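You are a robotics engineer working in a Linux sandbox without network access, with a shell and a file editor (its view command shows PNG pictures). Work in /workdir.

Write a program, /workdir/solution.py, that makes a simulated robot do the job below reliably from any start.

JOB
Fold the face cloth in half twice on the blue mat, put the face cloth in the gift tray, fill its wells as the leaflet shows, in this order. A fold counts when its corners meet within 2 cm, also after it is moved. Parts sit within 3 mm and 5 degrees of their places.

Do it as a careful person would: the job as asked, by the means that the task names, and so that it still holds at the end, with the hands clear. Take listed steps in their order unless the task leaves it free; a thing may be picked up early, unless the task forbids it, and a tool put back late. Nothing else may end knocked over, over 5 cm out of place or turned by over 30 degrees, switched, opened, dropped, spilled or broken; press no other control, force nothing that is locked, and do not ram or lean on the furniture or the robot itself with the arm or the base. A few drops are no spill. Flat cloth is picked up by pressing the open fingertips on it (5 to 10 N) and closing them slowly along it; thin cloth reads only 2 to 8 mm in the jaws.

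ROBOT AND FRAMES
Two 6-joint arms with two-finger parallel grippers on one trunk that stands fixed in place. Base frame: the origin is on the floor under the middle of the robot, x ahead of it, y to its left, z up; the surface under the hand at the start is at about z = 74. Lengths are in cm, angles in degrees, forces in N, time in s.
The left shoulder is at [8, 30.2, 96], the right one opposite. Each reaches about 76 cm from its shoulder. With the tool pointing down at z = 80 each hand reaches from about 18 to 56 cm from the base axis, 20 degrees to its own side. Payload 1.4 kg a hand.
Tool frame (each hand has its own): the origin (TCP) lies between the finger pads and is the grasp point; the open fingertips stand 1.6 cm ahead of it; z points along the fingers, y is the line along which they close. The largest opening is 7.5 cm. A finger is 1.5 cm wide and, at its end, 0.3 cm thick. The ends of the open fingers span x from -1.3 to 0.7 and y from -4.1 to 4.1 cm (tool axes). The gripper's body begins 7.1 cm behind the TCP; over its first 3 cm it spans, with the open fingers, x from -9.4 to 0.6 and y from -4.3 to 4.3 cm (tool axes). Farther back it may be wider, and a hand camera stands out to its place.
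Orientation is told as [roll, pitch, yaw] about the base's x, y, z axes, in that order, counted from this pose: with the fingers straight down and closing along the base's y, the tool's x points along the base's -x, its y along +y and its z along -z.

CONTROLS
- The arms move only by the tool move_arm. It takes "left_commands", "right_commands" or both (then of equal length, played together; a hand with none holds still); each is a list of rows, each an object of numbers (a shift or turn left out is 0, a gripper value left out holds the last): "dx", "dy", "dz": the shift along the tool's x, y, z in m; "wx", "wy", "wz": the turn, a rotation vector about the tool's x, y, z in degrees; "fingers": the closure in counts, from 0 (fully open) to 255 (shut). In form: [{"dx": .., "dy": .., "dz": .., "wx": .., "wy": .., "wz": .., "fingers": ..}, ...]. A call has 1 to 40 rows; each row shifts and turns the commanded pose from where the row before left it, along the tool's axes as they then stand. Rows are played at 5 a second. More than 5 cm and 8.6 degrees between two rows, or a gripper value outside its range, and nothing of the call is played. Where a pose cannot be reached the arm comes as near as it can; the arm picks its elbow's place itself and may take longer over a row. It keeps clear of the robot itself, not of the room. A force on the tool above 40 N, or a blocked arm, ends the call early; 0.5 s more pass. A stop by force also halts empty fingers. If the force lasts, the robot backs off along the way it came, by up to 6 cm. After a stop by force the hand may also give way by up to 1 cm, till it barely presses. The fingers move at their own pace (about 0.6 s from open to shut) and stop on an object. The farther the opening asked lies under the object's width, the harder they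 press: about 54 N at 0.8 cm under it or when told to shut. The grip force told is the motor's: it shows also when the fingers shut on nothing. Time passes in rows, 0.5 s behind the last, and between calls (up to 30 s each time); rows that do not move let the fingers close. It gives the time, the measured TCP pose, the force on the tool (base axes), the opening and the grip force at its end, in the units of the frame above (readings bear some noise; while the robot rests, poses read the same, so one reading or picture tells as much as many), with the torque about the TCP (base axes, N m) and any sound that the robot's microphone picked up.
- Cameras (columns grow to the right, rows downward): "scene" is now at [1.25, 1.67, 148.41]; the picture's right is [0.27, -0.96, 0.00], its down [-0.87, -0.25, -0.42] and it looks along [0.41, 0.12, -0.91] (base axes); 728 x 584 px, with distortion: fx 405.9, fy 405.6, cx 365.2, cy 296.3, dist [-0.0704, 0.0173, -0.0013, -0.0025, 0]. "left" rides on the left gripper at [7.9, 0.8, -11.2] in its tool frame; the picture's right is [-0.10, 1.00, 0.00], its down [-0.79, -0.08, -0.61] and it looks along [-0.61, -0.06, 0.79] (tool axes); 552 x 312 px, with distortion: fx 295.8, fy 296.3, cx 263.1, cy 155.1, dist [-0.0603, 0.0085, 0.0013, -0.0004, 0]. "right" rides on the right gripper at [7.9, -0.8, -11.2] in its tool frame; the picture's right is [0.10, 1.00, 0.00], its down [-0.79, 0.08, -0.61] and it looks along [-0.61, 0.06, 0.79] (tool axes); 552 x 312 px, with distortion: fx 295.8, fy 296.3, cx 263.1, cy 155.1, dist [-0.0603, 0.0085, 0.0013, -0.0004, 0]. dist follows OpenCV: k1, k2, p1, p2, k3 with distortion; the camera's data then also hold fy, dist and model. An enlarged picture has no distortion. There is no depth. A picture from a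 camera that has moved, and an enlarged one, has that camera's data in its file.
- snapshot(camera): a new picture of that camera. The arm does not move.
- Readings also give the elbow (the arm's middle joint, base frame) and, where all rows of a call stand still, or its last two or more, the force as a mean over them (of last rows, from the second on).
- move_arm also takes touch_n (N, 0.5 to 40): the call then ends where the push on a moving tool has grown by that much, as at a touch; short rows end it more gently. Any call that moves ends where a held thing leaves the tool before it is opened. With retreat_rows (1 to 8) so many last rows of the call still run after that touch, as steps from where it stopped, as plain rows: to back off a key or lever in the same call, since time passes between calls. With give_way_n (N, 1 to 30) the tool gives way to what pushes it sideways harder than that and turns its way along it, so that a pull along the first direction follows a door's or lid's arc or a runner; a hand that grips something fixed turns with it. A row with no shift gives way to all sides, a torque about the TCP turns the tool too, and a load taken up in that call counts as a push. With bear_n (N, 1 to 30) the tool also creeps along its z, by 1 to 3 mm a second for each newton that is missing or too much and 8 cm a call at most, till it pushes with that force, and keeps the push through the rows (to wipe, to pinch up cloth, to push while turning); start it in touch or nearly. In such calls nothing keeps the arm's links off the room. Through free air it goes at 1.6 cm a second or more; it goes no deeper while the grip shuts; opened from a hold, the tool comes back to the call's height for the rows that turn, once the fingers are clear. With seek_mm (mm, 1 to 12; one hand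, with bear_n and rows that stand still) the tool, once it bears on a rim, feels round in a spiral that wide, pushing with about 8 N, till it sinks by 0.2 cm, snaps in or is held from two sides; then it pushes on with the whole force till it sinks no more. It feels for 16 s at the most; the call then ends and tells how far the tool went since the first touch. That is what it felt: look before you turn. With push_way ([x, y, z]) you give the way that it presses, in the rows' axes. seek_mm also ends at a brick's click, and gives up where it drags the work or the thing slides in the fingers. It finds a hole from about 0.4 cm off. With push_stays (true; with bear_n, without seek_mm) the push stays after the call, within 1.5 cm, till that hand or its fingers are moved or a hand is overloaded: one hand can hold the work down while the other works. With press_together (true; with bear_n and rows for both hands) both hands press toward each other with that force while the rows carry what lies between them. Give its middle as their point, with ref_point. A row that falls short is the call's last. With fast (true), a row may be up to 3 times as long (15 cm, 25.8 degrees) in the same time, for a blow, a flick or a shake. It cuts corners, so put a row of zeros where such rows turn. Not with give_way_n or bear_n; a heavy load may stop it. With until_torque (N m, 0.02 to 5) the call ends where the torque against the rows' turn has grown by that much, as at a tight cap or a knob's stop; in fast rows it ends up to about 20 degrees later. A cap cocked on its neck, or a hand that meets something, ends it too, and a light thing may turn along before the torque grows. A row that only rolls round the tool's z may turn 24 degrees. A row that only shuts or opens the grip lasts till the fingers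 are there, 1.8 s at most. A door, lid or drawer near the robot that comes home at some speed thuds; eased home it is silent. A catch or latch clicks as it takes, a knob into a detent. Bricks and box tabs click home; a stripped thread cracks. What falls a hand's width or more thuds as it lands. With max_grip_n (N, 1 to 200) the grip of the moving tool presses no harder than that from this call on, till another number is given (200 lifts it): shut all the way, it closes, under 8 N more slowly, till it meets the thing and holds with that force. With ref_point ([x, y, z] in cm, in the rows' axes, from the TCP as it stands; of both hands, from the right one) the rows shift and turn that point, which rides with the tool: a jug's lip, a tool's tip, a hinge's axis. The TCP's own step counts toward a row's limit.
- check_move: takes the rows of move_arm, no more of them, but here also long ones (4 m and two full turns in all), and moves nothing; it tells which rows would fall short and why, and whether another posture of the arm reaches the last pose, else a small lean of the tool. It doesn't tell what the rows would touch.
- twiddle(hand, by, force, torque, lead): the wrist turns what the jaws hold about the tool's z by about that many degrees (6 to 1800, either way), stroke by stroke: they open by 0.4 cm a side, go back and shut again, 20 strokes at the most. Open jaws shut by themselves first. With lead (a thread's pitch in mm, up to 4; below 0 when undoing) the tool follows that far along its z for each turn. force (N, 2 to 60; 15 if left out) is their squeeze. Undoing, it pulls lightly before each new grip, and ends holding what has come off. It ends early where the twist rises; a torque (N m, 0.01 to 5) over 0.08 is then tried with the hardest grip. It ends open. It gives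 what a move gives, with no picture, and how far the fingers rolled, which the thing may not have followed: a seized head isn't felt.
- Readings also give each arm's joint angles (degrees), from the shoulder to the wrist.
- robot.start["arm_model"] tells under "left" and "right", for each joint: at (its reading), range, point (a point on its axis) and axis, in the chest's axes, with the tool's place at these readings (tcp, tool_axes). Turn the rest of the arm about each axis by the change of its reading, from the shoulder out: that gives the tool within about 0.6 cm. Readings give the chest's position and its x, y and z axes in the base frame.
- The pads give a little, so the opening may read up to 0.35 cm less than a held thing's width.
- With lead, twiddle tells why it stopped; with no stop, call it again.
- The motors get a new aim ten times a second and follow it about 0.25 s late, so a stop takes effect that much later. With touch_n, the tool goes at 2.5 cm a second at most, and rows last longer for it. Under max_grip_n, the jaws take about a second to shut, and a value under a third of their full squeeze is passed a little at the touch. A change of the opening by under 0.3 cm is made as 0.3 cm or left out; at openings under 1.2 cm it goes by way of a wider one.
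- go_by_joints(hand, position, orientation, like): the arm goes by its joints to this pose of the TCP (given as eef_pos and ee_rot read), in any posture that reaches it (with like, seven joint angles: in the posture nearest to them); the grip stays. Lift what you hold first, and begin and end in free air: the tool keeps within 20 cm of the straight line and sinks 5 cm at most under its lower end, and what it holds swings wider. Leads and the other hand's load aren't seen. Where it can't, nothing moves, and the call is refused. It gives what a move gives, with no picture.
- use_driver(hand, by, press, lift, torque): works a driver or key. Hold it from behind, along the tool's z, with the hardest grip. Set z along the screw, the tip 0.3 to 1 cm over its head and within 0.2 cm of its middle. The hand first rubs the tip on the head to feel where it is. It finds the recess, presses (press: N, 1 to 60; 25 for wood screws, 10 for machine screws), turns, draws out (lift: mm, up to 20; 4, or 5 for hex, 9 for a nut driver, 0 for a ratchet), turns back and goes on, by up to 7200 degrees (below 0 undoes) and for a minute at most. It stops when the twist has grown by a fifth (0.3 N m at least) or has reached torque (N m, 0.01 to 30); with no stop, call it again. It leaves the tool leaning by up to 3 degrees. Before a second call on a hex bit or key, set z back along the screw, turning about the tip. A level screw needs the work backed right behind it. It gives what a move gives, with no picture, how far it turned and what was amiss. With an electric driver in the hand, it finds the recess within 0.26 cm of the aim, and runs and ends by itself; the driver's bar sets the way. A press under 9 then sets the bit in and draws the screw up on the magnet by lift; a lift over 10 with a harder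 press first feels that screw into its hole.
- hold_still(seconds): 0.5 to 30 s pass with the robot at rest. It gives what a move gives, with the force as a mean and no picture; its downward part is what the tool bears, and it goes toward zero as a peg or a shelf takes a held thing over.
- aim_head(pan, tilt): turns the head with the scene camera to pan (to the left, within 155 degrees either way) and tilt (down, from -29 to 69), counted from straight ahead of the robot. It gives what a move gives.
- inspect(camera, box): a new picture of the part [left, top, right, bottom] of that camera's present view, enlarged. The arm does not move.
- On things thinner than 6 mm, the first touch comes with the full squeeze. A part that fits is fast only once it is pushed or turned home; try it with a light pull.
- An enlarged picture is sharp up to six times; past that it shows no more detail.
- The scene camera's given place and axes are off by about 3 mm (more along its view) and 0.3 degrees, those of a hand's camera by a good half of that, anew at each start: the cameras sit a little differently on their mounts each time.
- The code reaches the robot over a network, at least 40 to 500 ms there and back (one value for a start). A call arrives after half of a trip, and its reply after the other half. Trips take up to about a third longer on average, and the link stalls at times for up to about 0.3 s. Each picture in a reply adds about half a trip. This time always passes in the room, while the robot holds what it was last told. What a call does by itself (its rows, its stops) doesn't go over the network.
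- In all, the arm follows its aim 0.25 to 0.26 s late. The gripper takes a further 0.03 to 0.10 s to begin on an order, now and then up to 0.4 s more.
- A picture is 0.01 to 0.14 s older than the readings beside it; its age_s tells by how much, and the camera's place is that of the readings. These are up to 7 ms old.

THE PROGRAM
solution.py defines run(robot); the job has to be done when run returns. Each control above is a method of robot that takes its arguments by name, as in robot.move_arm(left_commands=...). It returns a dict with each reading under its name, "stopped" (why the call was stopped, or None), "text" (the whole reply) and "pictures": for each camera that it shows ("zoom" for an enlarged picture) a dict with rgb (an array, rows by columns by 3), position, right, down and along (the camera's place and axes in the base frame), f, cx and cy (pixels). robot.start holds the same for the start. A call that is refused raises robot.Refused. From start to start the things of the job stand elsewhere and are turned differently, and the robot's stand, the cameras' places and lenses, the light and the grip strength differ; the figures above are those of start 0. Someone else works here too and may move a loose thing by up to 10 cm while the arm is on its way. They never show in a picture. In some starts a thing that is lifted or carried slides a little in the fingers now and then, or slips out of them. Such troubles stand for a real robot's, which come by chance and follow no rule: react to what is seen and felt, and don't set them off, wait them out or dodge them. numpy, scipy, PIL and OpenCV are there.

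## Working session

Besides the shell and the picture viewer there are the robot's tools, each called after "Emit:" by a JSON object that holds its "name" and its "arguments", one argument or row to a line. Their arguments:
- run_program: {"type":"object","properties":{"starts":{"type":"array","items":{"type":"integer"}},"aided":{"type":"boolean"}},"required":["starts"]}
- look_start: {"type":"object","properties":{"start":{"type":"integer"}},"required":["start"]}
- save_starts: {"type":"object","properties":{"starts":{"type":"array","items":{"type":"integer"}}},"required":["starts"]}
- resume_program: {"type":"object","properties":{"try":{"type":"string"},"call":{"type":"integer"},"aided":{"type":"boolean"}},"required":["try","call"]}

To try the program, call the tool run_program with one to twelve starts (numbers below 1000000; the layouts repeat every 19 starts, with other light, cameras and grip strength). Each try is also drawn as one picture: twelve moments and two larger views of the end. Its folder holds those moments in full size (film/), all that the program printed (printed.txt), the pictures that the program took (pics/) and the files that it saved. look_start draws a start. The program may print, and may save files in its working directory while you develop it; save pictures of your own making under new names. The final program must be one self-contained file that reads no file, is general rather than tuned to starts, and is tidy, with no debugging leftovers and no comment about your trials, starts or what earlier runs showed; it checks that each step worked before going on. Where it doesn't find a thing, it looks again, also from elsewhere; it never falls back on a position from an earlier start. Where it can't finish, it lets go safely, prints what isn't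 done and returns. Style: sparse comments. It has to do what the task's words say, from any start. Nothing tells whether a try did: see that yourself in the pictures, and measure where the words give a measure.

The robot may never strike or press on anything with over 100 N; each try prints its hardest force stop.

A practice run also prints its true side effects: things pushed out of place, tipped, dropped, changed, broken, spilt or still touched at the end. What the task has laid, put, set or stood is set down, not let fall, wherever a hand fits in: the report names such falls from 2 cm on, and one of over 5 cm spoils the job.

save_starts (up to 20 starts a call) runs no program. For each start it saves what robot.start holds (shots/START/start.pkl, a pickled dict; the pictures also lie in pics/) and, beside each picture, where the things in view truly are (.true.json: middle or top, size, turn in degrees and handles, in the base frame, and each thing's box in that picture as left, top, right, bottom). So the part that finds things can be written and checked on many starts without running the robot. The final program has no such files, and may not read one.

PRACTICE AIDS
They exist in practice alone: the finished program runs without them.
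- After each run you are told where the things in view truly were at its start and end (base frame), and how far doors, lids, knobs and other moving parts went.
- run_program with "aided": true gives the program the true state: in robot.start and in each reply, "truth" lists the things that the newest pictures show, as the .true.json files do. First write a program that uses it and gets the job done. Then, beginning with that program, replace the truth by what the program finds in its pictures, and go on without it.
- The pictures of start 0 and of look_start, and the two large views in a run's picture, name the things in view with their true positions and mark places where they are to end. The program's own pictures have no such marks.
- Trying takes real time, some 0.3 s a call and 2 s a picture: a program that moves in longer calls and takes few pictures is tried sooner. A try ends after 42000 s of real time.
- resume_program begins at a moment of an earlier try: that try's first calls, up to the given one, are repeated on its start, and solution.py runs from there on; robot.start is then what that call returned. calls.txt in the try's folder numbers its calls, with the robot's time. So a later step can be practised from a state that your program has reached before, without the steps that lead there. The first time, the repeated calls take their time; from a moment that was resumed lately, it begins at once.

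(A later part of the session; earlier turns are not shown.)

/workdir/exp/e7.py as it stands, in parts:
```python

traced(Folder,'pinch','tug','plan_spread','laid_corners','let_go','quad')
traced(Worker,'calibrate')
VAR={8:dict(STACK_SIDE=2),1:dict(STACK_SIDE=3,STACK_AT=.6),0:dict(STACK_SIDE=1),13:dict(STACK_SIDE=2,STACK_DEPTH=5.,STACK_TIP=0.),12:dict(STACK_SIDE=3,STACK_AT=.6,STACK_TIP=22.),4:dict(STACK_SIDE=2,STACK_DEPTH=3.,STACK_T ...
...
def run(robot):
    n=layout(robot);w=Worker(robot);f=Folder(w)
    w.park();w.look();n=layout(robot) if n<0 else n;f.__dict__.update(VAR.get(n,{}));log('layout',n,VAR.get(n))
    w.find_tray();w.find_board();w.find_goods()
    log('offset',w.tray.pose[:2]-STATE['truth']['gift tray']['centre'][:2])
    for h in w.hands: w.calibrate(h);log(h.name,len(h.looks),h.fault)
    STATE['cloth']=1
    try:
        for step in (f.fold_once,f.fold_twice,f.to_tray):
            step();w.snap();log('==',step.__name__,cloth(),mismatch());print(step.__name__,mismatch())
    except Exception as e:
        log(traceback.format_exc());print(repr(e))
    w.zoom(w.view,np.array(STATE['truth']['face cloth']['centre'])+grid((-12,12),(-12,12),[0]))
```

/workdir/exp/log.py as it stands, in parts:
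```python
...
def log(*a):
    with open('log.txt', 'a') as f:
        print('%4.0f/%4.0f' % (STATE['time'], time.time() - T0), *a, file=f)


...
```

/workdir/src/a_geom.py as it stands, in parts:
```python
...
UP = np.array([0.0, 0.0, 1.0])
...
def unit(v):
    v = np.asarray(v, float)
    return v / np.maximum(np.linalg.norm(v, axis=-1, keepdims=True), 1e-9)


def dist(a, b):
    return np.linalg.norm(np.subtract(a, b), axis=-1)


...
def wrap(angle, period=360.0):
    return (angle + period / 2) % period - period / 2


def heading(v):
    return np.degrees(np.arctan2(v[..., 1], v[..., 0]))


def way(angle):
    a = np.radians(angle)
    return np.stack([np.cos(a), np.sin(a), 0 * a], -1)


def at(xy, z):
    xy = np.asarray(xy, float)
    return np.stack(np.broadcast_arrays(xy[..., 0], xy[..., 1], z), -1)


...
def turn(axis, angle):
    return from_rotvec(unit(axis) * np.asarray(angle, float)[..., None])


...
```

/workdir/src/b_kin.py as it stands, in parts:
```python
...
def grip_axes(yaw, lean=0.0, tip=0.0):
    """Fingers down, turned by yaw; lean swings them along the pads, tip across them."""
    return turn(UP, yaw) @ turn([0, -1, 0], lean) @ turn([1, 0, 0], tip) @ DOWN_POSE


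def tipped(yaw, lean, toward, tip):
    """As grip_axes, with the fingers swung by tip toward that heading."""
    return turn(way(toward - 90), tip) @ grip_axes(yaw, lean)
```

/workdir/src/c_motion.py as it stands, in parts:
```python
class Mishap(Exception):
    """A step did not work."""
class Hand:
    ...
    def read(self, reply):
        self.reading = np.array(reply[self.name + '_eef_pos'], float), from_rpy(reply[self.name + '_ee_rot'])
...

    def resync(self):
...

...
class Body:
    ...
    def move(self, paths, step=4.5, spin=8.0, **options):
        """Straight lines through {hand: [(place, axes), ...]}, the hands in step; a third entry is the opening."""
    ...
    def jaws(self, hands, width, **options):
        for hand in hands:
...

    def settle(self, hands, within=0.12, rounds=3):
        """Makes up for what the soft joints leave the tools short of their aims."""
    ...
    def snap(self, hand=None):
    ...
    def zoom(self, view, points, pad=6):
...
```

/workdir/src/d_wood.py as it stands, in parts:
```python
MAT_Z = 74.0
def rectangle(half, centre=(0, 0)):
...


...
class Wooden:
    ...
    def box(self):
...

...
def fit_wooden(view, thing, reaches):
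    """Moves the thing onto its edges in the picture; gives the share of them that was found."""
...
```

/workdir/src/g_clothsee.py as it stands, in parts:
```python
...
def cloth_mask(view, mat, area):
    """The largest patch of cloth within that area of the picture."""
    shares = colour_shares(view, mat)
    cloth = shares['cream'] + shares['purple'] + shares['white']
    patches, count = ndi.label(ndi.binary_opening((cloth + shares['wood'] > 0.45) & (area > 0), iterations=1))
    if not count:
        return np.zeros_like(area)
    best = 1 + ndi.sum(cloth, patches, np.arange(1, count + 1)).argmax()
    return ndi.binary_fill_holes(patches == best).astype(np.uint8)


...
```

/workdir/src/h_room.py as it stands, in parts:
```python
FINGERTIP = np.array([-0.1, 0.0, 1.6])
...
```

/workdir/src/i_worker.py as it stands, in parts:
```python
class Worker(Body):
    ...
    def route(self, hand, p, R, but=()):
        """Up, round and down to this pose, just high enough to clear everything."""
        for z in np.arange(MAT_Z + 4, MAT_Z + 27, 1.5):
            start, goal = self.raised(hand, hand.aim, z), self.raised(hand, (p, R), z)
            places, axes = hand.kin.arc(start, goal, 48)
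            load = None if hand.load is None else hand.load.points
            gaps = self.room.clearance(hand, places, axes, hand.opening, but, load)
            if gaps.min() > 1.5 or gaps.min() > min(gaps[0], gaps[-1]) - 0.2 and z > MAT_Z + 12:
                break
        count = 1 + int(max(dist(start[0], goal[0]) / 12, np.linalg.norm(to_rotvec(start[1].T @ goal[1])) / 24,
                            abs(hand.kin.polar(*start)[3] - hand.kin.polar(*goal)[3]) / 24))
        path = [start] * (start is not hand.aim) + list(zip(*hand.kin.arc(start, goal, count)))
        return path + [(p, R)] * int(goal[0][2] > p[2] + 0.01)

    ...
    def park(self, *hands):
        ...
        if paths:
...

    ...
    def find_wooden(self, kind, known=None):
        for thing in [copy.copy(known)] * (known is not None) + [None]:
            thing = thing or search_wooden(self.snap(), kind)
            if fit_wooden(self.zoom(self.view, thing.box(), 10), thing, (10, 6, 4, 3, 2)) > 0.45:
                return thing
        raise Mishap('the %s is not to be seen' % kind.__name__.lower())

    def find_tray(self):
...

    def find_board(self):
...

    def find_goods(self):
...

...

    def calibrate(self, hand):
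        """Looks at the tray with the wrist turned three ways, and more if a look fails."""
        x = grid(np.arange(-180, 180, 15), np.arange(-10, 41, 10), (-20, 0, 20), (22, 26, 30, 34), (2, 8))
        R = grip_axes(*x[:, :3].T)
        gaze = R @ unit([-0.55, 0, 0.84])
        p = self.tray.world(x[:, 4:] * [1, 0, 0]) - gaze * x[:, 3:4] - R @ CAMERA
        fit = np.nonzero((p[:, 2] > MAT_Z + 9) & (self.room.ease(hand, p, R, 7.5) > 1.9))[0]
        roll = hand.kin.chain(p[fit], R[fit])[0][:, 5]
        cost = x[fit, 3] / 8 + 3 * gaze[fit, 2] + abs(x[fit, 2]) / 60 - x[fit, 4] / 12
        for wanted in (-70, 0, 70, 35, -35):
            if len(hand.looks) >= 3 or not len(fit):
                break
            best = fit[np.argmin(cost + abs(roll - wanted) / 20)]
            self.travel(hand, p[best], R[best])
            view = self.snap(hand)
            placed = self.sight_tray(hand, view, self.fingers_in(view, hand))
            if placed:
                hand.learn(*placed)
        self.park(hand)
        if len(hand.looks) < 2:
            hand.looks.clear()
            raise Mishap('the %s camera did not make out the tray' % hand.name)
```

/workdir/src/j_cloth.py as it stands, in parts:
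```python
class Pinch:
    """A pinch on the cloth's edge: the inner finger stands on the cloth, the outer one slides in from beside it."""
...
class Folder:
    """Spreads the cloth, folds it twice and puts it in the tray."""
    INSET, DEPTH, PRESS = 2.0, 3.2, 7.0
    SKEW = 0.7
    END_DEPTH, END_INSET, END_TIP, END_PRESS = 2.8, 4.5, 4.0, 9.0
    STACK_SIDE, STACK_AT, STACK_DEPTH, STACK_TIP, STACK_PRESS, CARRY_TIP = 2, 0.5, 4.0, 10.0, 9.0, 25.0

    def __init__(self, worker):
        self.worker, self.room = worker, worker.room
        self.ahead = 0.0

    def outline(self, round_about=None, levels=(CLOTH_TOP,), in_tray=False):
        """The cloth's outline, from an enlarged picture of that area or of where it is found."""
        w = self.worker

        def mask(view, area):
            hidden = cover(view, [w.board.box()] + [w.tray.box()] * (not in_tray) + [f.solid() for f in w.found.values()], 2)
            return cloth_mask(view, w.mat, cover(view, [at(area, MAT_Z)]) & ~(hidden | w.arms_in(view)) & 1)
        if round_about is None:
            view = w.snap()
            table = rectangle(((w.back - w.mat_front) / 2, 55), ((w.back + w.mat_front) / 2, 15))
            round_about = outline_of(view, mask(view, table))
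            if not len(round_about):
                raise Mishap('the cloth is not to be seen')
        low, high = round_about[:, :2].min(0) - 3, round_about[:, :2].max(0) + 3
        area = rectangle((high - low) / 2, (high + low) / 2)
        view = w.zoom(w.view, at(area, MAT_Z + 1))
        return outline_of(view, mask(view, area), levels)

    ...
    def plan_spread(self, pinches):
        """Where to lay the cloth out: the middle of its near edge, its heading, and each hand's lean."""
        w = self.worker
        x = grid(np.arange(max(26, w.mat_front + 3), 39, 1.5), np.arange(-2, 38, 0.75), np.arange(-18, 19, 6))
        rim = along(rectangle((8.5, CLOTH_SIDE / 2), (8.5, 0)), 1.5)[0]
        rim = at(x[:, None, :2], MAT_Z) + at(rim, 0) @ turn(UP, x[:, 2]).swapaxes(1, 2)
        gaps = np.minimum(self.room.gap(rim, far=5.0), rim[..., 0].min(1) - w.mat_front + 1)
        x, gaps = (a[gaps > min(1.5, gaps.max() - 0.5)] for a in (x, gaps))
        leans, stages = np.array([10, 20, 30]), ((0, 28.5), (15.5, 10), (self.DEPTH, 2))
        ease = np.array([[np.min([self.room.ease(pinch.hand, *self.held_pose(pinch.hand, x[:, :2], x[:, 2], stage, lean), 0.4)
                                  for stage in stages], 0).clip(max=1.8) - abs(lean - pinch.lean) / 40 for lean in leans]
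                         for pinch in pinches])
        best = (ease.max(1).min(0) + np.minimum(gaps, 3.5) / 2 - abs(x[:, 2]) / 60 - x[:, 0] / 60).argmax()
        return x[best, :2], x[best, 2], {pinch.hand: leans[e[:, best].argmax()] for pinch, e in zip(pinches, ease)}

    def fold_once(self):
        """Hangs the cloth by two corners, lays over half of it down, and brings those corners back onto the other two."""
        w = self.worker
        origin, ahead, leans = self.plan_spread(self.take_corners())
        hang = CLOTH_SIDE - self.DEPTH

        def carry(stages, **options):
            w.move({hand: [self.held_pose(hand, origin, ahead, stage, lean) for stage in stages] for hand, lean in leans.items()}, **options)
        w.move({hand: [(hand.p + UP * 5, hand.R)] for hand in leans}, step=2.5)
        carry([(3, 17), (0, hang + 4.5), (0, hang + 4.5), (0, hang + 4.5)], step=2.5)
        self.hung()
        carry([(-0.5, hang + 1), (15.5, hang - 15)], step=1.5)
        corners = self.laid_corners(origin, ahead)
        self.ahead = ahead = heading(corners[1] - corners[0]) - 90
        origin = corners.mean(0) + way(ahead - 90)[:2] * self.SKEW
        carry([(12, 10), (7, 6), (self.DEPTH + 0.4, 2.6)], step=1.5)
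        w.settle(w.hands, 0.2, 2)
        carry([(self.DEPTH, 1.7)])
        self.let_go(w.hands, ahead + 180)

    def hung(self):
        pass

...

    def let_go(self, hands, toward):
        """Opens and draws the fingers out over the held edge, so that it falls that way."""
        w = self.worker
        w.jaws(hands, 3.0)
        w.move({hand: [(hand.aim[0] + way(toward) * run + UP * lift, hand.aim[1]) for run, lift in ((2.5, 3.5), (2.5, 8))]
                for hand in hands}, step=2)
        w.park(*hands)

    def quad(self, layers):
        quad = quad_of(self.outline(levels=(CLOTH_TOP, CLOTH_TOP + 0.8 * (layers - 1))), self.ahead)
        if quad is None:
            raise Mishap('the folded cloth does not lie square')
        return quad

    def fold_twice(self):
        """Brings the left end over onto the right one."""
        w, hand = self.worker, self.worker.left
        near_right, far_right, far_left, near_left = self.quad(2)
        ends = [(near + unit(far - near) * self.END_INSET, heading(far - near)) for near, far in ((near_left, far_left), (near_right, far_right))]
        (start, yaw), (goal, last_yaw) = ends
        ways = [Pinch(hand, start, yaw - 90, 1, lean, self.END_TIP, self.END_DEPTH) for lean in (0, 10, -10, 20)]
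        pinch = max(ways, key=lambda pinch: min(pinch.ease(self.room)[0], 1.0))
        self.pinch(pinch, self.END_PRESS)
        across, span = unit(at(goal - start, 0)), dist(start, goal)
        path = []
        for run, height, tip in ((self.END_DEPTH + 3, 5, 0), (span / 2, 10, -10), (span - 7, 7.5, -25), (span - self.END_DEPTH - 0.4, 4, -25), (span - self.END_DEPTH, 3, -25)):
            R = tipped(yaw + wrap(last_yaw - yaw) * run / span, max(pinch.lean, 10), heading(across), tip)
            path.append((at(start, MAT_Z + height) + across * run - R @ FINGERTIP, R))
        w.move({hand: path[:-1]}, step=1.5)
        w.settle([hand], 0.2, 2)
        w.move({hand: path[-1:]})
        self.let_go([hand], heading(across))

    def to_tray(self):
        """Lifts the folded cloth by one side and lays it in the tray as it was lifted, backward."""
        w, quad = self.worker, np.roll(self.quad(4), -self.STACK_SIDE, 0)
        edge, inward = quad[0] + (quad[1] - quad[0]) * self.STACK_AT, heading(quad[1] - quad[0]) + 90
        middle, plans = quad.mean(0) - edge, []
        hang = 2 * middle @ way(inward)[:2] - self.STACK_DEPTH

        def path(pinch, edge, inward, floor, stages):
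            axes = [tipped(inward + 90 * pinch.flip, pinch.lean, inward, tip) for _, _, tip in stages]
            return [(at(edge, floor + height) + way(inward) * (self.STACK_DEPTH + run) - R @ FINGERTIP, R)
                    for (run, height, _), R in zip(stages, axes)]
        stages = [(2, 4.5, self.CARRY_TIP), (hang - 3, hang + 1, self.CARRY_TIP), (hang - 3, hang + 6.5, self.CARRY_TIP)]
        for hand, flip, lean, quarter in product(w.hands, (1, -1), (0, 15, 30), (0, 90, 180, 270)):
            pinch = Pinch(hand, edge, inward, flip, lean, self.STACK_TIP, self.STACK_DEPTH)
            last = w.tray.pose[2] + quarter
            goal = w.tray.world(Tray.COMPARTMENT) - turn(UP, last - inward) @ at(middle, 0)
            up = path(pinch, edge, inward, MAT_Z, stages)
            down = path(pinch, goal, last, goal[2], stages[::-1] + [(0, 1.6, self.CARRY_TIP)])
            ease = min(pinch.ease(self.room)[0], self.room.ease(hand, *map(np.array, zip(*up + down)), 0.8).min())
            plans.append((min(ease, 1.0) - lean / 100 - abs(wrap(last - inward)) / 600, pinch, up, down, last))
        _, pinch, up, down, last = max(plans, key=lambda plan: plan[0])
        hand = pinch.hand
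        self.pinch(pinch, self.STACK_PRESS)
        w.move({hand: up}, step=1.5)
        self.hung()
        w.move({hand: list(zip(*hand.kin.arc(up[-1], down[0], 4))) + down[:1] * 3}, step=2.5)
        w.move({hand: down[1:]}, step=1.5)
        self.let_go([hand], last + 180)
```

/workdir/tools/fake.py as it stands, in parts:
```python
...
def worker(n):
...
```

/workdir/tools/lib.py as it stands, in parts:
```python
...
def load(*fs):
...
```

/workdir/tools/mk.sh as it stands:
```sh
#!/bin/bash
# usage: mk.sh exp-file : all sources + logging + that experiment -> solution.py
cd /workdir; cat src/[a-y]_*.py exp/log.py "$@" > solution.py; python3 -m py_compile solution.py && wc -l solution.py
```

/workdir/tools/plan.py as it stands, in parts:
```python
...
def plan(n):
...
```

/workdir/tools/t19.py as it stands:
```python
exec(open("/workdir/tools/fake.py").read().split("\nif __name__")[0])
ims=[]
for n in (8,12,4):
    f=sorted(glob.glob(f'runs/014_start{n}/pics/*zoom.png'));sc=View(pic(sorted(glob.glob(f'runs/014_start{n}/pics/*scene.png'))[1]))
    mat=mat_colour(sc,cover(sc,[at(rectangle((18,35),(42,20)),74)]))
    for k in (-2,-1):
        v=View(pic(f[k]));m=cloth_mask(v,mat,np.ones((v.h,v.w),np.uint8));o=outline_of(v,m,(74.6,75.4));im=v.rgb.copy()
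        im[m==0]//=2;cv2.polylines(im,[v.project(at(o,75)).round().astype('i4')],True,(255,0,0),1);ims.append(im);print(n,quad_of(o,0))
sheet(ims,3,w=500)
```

View /workdir/pics/a.png

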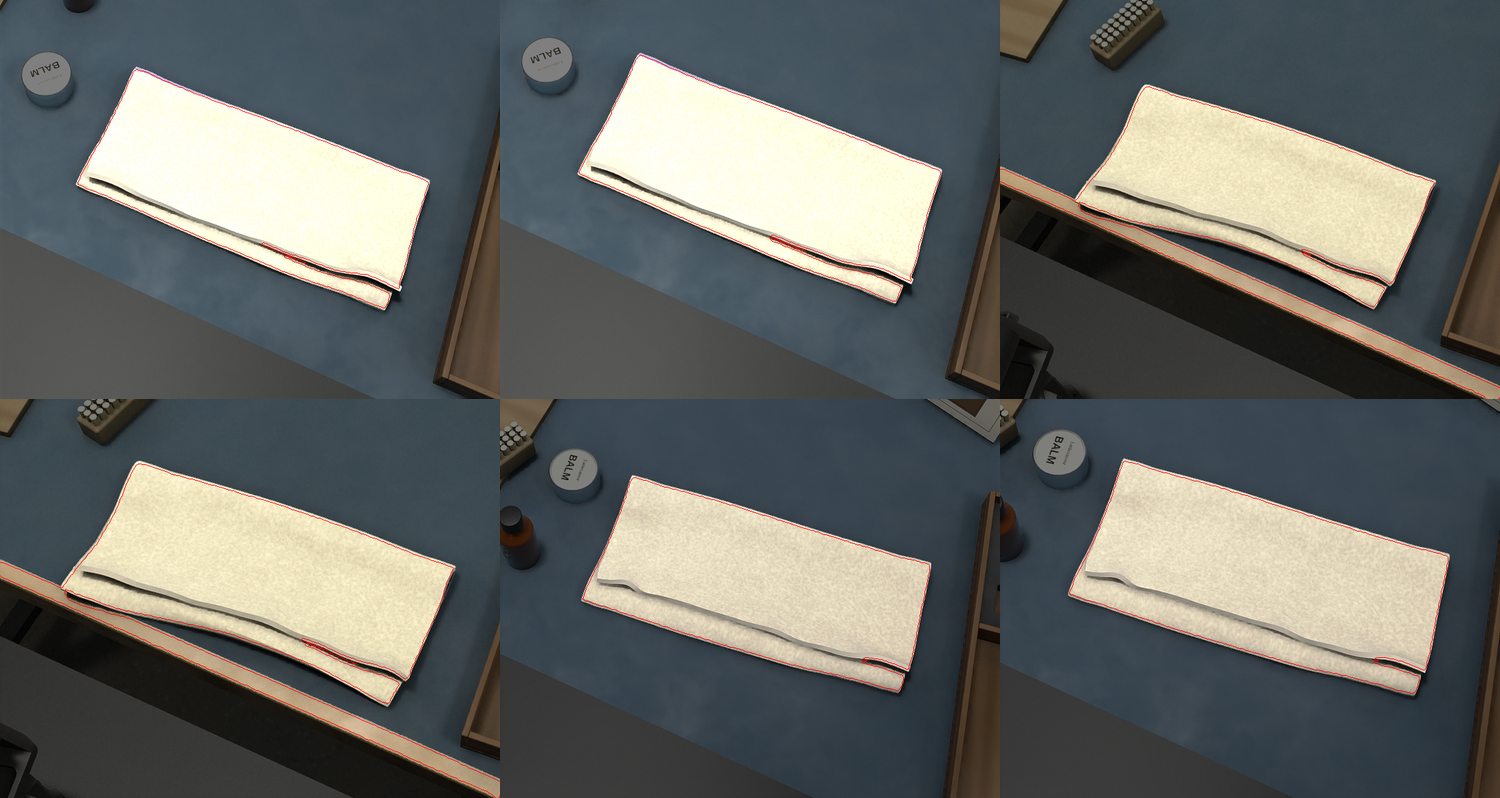

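```bash
cd /workdir; python3 - <<'E'
s=open('src/g_clothsee.py').read()
s=s.replace('''    patches, count = ndi.label(ndi.binary_opening((cloth + shares['wood'] > 0.45) & (area > 0), iterations=1))
''','''    mask = ndi.binary_opening((cloth + shares['wood'] > 0.45) & (area > 0)).astype(np.uint8)
    slit = cv2.getStructuringElement(cv2.MORPH_ELLIPSE, (1 + 2 * int(0.7 * view.f[0] / (view.pos[2] - MAT_Z)),) * 2)
    patches, count = ndi.label(cv2.morphologyEx(mask, cv2.MORPH_CLOSE, slit))
''')
open('src/g_clothsee.py','w').write(s)

s=open('src/j_cloth.py').read()
s=s.replace("""        area = rectangle((high - low) / 2, (high + low) / 2)
""","""        low[0] = max(low[0], w.mat_front + 0.3)
        area = rectangle((high - low) / 2, (high + low) / 2)
""")
s=s.replace("""        carry([(3, 17), (0, hang + 4.5), (0, hang + 4.5), (0, hang + 4.5)], step=2.5)
        self.hung()
        carry([(-0.5, hang + 1), (15.5, hang - 15)], step=1.5)
""","""        w.settle(w.hands, 0.3, 1)
        carry([(2, 17)] + [(-self.DRAG, hang + 4)] * 4, step=2.5)
        self.hung()
        carry([(1 - self.DRAG, hang + 1.5), (3.5, hang - 2.5), (15.5, hang - 14.5)], step=1.5)
""")
s=s.replace("SKEW = 0.7\n","SKEW, DRAG = 0.7, 4.0\n")
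s=s.replace("((0, 28.5), (15.5, 10), (self.DEPTH, 2))","((-self.DRAG, 28.5), (15.5, 10), (self.DEPTH, 2))")
s=s.replace("np.arange(max(26, w.mat_front + 3), 39, 1.5)","np.arange(max(27, w.mat_front + 4.5), 39, 1.5)")
a=s.index("    def let_go("); b=s.index("    def quad(")
s=s[:a]+'''    def way_out(self, pose, toward):
        """Out over a held edge, so that it falls that way, and up."""
        p, R = pose
        return [(p + way(toward) * 2.5 + UP * 3.5, turn(way(toward - 90), 8) @ R), (p + way(toward) * 3 + UP * 7.5, turn(way(toward - 90), 25) @ R)]

    def let_go(self, hands, toward):
        w = self.worker
        w.jaws(hands, 3.0)
        w.move({hand: self.way_out(hand.aim, toward) for hand in hands}, step=2)
        w.park(*hands)

'''+s[b:]
a=s.index("    def fold_twice("); b=s.index("    def to_tray(")
s=s[:a]+'''    def plan_second(self, quad, side):
        """The pinch and the path that bring the end on that side over onto the other one, and how well they fit."""
        ends = [(quad[k] + unit(quad[j] - quad[k]) * self.END_INSET, heading(quad[j] - quad[k])) for k, j in ((3, 2), (0, 1))]
        (start, yaw), (goal, last_yaw) = ends[::side]
        across, span, plans = unit(at(goal - start, 0)), dist(start, goal), []
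        stages = ((self.END_DEPTH + 3, 5, 0), (span / 2, 10, -10), (span - 7, 7.5, -25),
                  (span - self.END_DEPTH - 0.4, 4, -25), (span - self.END_DEPTH, 3, -25))
        for hand, lean in product(self.worker.hands, (0, 10, 20, 30, -10)):
            pinch = Pinch(hand, start, yaw - 90 * side, side, lean, self.END_TIP, self.END_DEPTH)
            axes = [tipped(yaw + wrap(last_yaw - yaw) * run / span, lean, heading(across), tip) for run, _, tip in stages]
            path = [(at(start, MAT_Z + height) + across * run - R @ FINGERTIP, R) for (run, height, _), R in zip(stages, axes)]
            poses = path + self.way_out(path[-1], heading(across))
            ease = min(pinch.ease(self.room)[0], self.room.ease(hand, *map(np.array, zip(*poses)), 3.0).min())
            plans.append((min(ease, 1.0) - abs(lean) / 100, pinch, path))
        return max(plans, key=lambda plan: plan[0])

    def fold_twice(self):
        w = self.worker
        _, pinch, path = self.plan_second(self.quad(2), self.SIDE)
        hand = pinch.hand
        self.pinch(pinch, self.END_PRESS)
        w.move({hand: path[:-1]}, step=1.5)
        w.settle([hand], 0.2, 2)
        w.move({hand: path[-1:]})
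        self.let_go([hand], heading(path[-1][0] - path[0][0]))

'''+s[b:]
s=s.replace("SKEW, DRAG = 0.7, 4.0","SKEW, DRAG, SIDE = 0.7, 4.0, 1")
s=s.replace("way(ahead - 90)[:2] * self.SKEW","way(ahead - 90 * self.SIDE)[:2] * self.SKEW")
s=s.replace("self.room.ease(hand, *map(np.array, zip(*up + down)), 0.8).min())","self.room.ease(hand, *map(np.array, zip(*up + down + self.way_out(down[-1], last + 180))), 0.8).min())")
s=s.replace("""        w.move({hand: up}, step=1.5)
""","""        w.move({hand: up}, step=1.5)
        w.settle([hand], 0.3, 1)
""")
open('src/j_cloth.py','w').write(s)

s=open('src/i_worker.py').read()
s=s.replace('''        """Up, round and down to this pose, just high enough to clear everything."""
''','''        """Up, round and down to this pose, just high enough to clear everything."""
        hand.resync()
''')
a=s.index("        self.park(hand)\n        if len(hand.looks) < 2:")
s=s[:a]+'''        self.park(hand)

    def calibrate(self):
        """Learns both arms' errors; looks taken while the tray was moved are thrown away."""
        for hand in self.hands:
            for _ in range(3):
                before = self.tray.box()
                self.view_tray(hand)
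                self.find_tray()
                if dist(before, self.tray.box()).max() < 0.4 and len(hand.looks) > 1:
                    break
                hand.fault, hand.looks = np.zeros(18), []
            else:
                raise Mishap('the %s camera does not make out the tray' % hand.name)
'''
s=s.replace("    def calibrate(self, hand):","    def view_tray(self, hand):")
s=s.replace("""        for wanted in (-70, 0, 70, 35, -35):
            if len(hand.looks) >= 3 or not len(fit):
""","""        for tried, wanted in enumerate((-70, 0, 70, 35, -35)):
            if len(hand.looks) >= 3 or tried - len(hand.looks) > 1 or not len(fit):
""")
s=s.replace("""            if fit_wooden(self.zoom(self.view, thing.box(), 10), thing, (10, 6, 4, 3, 2)) > 0.45:""","""            if fit_wooden(self.zoom(self.view, thing.box(), 10), thing, (10, 6, 4, 3, 2)) > (0.45 if thing is not known_copy else 0.6):""").replace("""        for thing in [copy.copy(known)] * (known is not None) + [None]:
""","""        known_copy = copy.copy(known)
        for thing in [known_copy] * (known is not None) + [None]:
""")
open('src/i_worker.py','w').write(s)
E
cat > tools/t20.py <<'E'
exec(open("/workdir/tools/fake.py").read().split("\nif __name__")[0])
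for n in range(19):
    w=worker(n);w.park();F=Folder(w);P=[Pinch(h,np.zeros(2),0,1,l,0,3) for h,l in((w.right,20),(w.left,10))]
    org,ah,le=F.plan_spread(P);q=org+np.array([[0,-13.8],[14,-13.8],[14,13.8],[0,13.8]])@turn(UP,ah)[:2,:2].T
    print(n,org,ah,*map(int,le.values()),*['| %.2f %s %d'%(p[0],p[1].hand.name,p[1].lean) for p in (F.plan_second(q,1),F.plan_second(q,-1))])
E
python3 tools/t20.py; python3 tools/t19.py | tr -d '\n'
```

```text
0 [28.5 19.8] 0.0 20 10 | 1.00 left 0 | 1.00 left 0
1 [28.5 14.5] 0.0 20 10 | 1.00 left 0 | 1.00 left 0
2 [30.  27.2] 12.0 30 10 | 1.00 left 0 | 0.78 left 0
3 [37.5 11.5] 0.0 20 10 | 0.70 left 30 | 0.90 left 10
4 [30.   9.2] 6.0 20 10 | 0.80 left 20 | 1.00 left 0
5 [37.5 19. ] 0.0 20 10 | 0.90 left 10 | 1.00 left 0
6 [31.5  7.8] 0.0 20 10 | 0.80 left 20 | 1.00 left 0
7 [28.5 11.5] 0.0 20 10 | 0.90 left 10 | 1.00 left 0
8 [28.5  6.2] 0.0 20 10 | 0.80 left 20 | 1.00 left 0
9 [36. 25.] 0.0 30 10 | 1.00 left 0 | 1.00 left 0
10 [36.5 26.5] 0.0 30 10 | 1.00 left 0 | 1.00 left 0
11 [28.5 10. ] 0.0 20 10 | 0.90 left 10 | 1.00 left 0
12 [32.5 27.2] 6.0 30 10 | 1.00 left 0 | 1.00 left 0
13 [28.5  7.8] 0.0 20 10 | 0.80 left 20 | 1.00 left 0
14 [28.5  9.2] 0.0 20 10 | 0.90 left 10 | 1.00 left 0
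15 [30. 22.] 0.0 20 10 | 1.00 left 0 | 1.00 left 0
16 [30.  12.2] 6.0 20 10 | -0.07 left 20 | 0.28 left 0
17 [31.5 22.8] 0.0 20 10 | 1.00 left 0 | 1.00 left 0
18 [37.5 14.5] 6.0 20 10 | -0.86 left 10 | -0.15 left 0
8 [[25.6 -7.1] [38.  -7. ] [37.5 20.9] [25.2 20.9]]8 [[25.6 -7.1] [38.  -7. ] [37.5 20.9] [25.2 20.8]]12 None12 None4 [[29.4 -4.6] [41.6 -3.5] [39.3 24.6] [25.9 23.3]]4 [[29.4 -4.5] [41.6 -3.5] [39.3 24.5] [25.9 23.3]]
```

```bash
cd /workdir; python3 - <<'E'
s=open('src/j_cloth.py').read()
s=s.replace("""        best = (ease.max(1).min(0) + np.minimum(gaps, 3.5) / 2""","""        second = [self.room.ease(w.left, at(x[:, :2], MAT_Z + 3.2) + way(x[:, 2]) * self.END_INSET + way(x[:, 2] + 90) * side,
                                 grip_axes(x[:, 2], 0, tip), 3.5) for side, tip in ((-13, 0), (12, -25))]
        best = (np.min([*ease.max(1), *second], 0) + np.minimum(gaps, 3.5) / 2""")
s=s.replace("SKEW, DRAG, SIDE = 0.7, 4.0, 1","SKEW, DRAG, SIDE = 0.7, 4.0, -1")
s=s.replace("STACK_SIDE, STACK_AT, STACK_DEPTH, STACK_TIP, STACK_PRESS, CARRY_TIP = 2,","STACK_SIDE, STACK_AT, STACK_DEPTH, STACK_TIP, STACK_PRESS, CARRY_TIP = 0,")
open('src/j_cloth.py','w').write(s)
s=open('exp/e7.py').read()
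a=s.index('VAR=');b=s.index('def hung')
s=s[:a]+"VAR={8:dict(STACK_SIDE=0),1:dict(STACK_SIDE=3,STACK_AT=.4),0:dict(STACK_SIDE=1),13:dict(STACK_SIDE=0,STACK_DEPTH=5.,STACK_TIP=0.),12:dict(STACK_SIDE=3,STACK_AT=.4,STACK_TIP=22.),4:dict(STACK_SIDE=0,STACK_DEPTH=3.,STACK_TIP=20.)}\n"+s[b:]
s=s.replace("    for h in w.hands: w.calibrate(h);log(h.name,len(h.looks),h.fault)\n","    w.calibrate();log(*[(len(h.looks),h.fault[:6]) for h in w.hands]);w.find_goods()\n").replace("w.find_board();w.find_goods()\n","w.find_board();w.find_goods()\n")
s=s.replace("step();w.snap();","w.find_tray();step();w.snap();").replace("'calibrate'","'view_tray'").replace("'plan_spread',","")
open('exp/e7.py','w').write(s)
E
python3 -c "
import sys;sys.path.insert(0,'tools')
from lib import *
load('a_geom','b_kin');print(grip_axes(0,0,-25)[:,2],tipped(0,0,90,-25)[:,2])"; python3 tools/t20.py | awk '{printf "%s; ", $0}'; tools/mk.sh exp/e7.py
```

```text
[ 0.         -0.42261826 -0.90630779] [ 0.         -0.42261826 -0.90630779]
0 [28.5 19.8] 0.0 20 10 | 1.00 left 0 | 1.00 left 0; 1 [28.5 14.5] 0.0 20 10 | 1.00 left 0 | 1.00 left 0; 2 [30.  27.2] 12.0 30 10 | 1.00 left 0 | 0.78 left 0; 3 [36.  12.2] -6.0 20 10 | 0.90 left 10 | 1.00 left 0; 4 [33.   9.2] 6.0 20 10 | 0.80 left 20 | 1.00 left 0; 5 [37.5 19. ] 0.0 20 10 | 0.90 left 10 | 1.00 left 0; 6 [33.   7.8] 0.0 20 10 | 0.80 left 20 | 1.00 left 0; 7 [28.5 11.5] 0.0 20 10 | 0.90 left 10 | 1.00 left 0; 8 [30.   5.5] 12.0 20 10 | -1.11 right 20 | 1.00 left 0; 9 [37.5 24.2] 0.0 30 10 | 1.00 left 0 | 1.00 left 0; 10 [32.  27.2] 6.0 30 10 | 1.00 left 0 | 1.00 left 0; 11 [28.5 10. ] 0.0 20 10 | 0.90 left 10 | 1.00 left 0; 12 [32.5 27.2] 6.0 30 10 | 1.00 left 0 | 1.00 left 0; 13 [33.   7.8] 0.0 20 10 | 0.80 left 20 | 1.00 left 0; 14 [28.5  9.2] 0.0 20 10 | 0.90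 left 10 | 1.00 left 0; 15 [31.5 21.2] 18.0 30 10 | 1.00 left 0 | 1.00 left 0; 16 [37.5 13. ] 0.0 20 10 | -0.06 left 20 | 1.00 left 0; 17 [31.5 22.8] 0.0 20 10 | 1.00 left 0 | 1.00 left 0; 18 [36. 16.] -12.0 20 10 | 1.00 left 0 | 1.00 left 0; 1497 solution.py
```

```bash
cd /workdir; ls; wc -l src/*.py exp/*.py
```

```text
__pycache__
data
exp
old
pics
runs
shots
solution.py
src
start0
tab.py
tools
  135 src/a_geom.py
   72 src/b_kin.py
  156 src/c_motion.py
  210 src/d_wood.py
   50 src/e_colour.py
  219 src/f_goods.py
   87 src/g_clothsee.py
   76 src/h_room.py
  137 src/i_worker.py
  264 src/j_cloth.py
   65 exp/common.py
   45 exp/e1.py
   22 exp/e2.py
   18 exp/e3.py
   32 exp/e4.py
   21 exp/e5.py
   30 exp/e6.py
   20 exp/e7.py
   71 exp/log.py
   16 exp/survey.py
 1746 total
```

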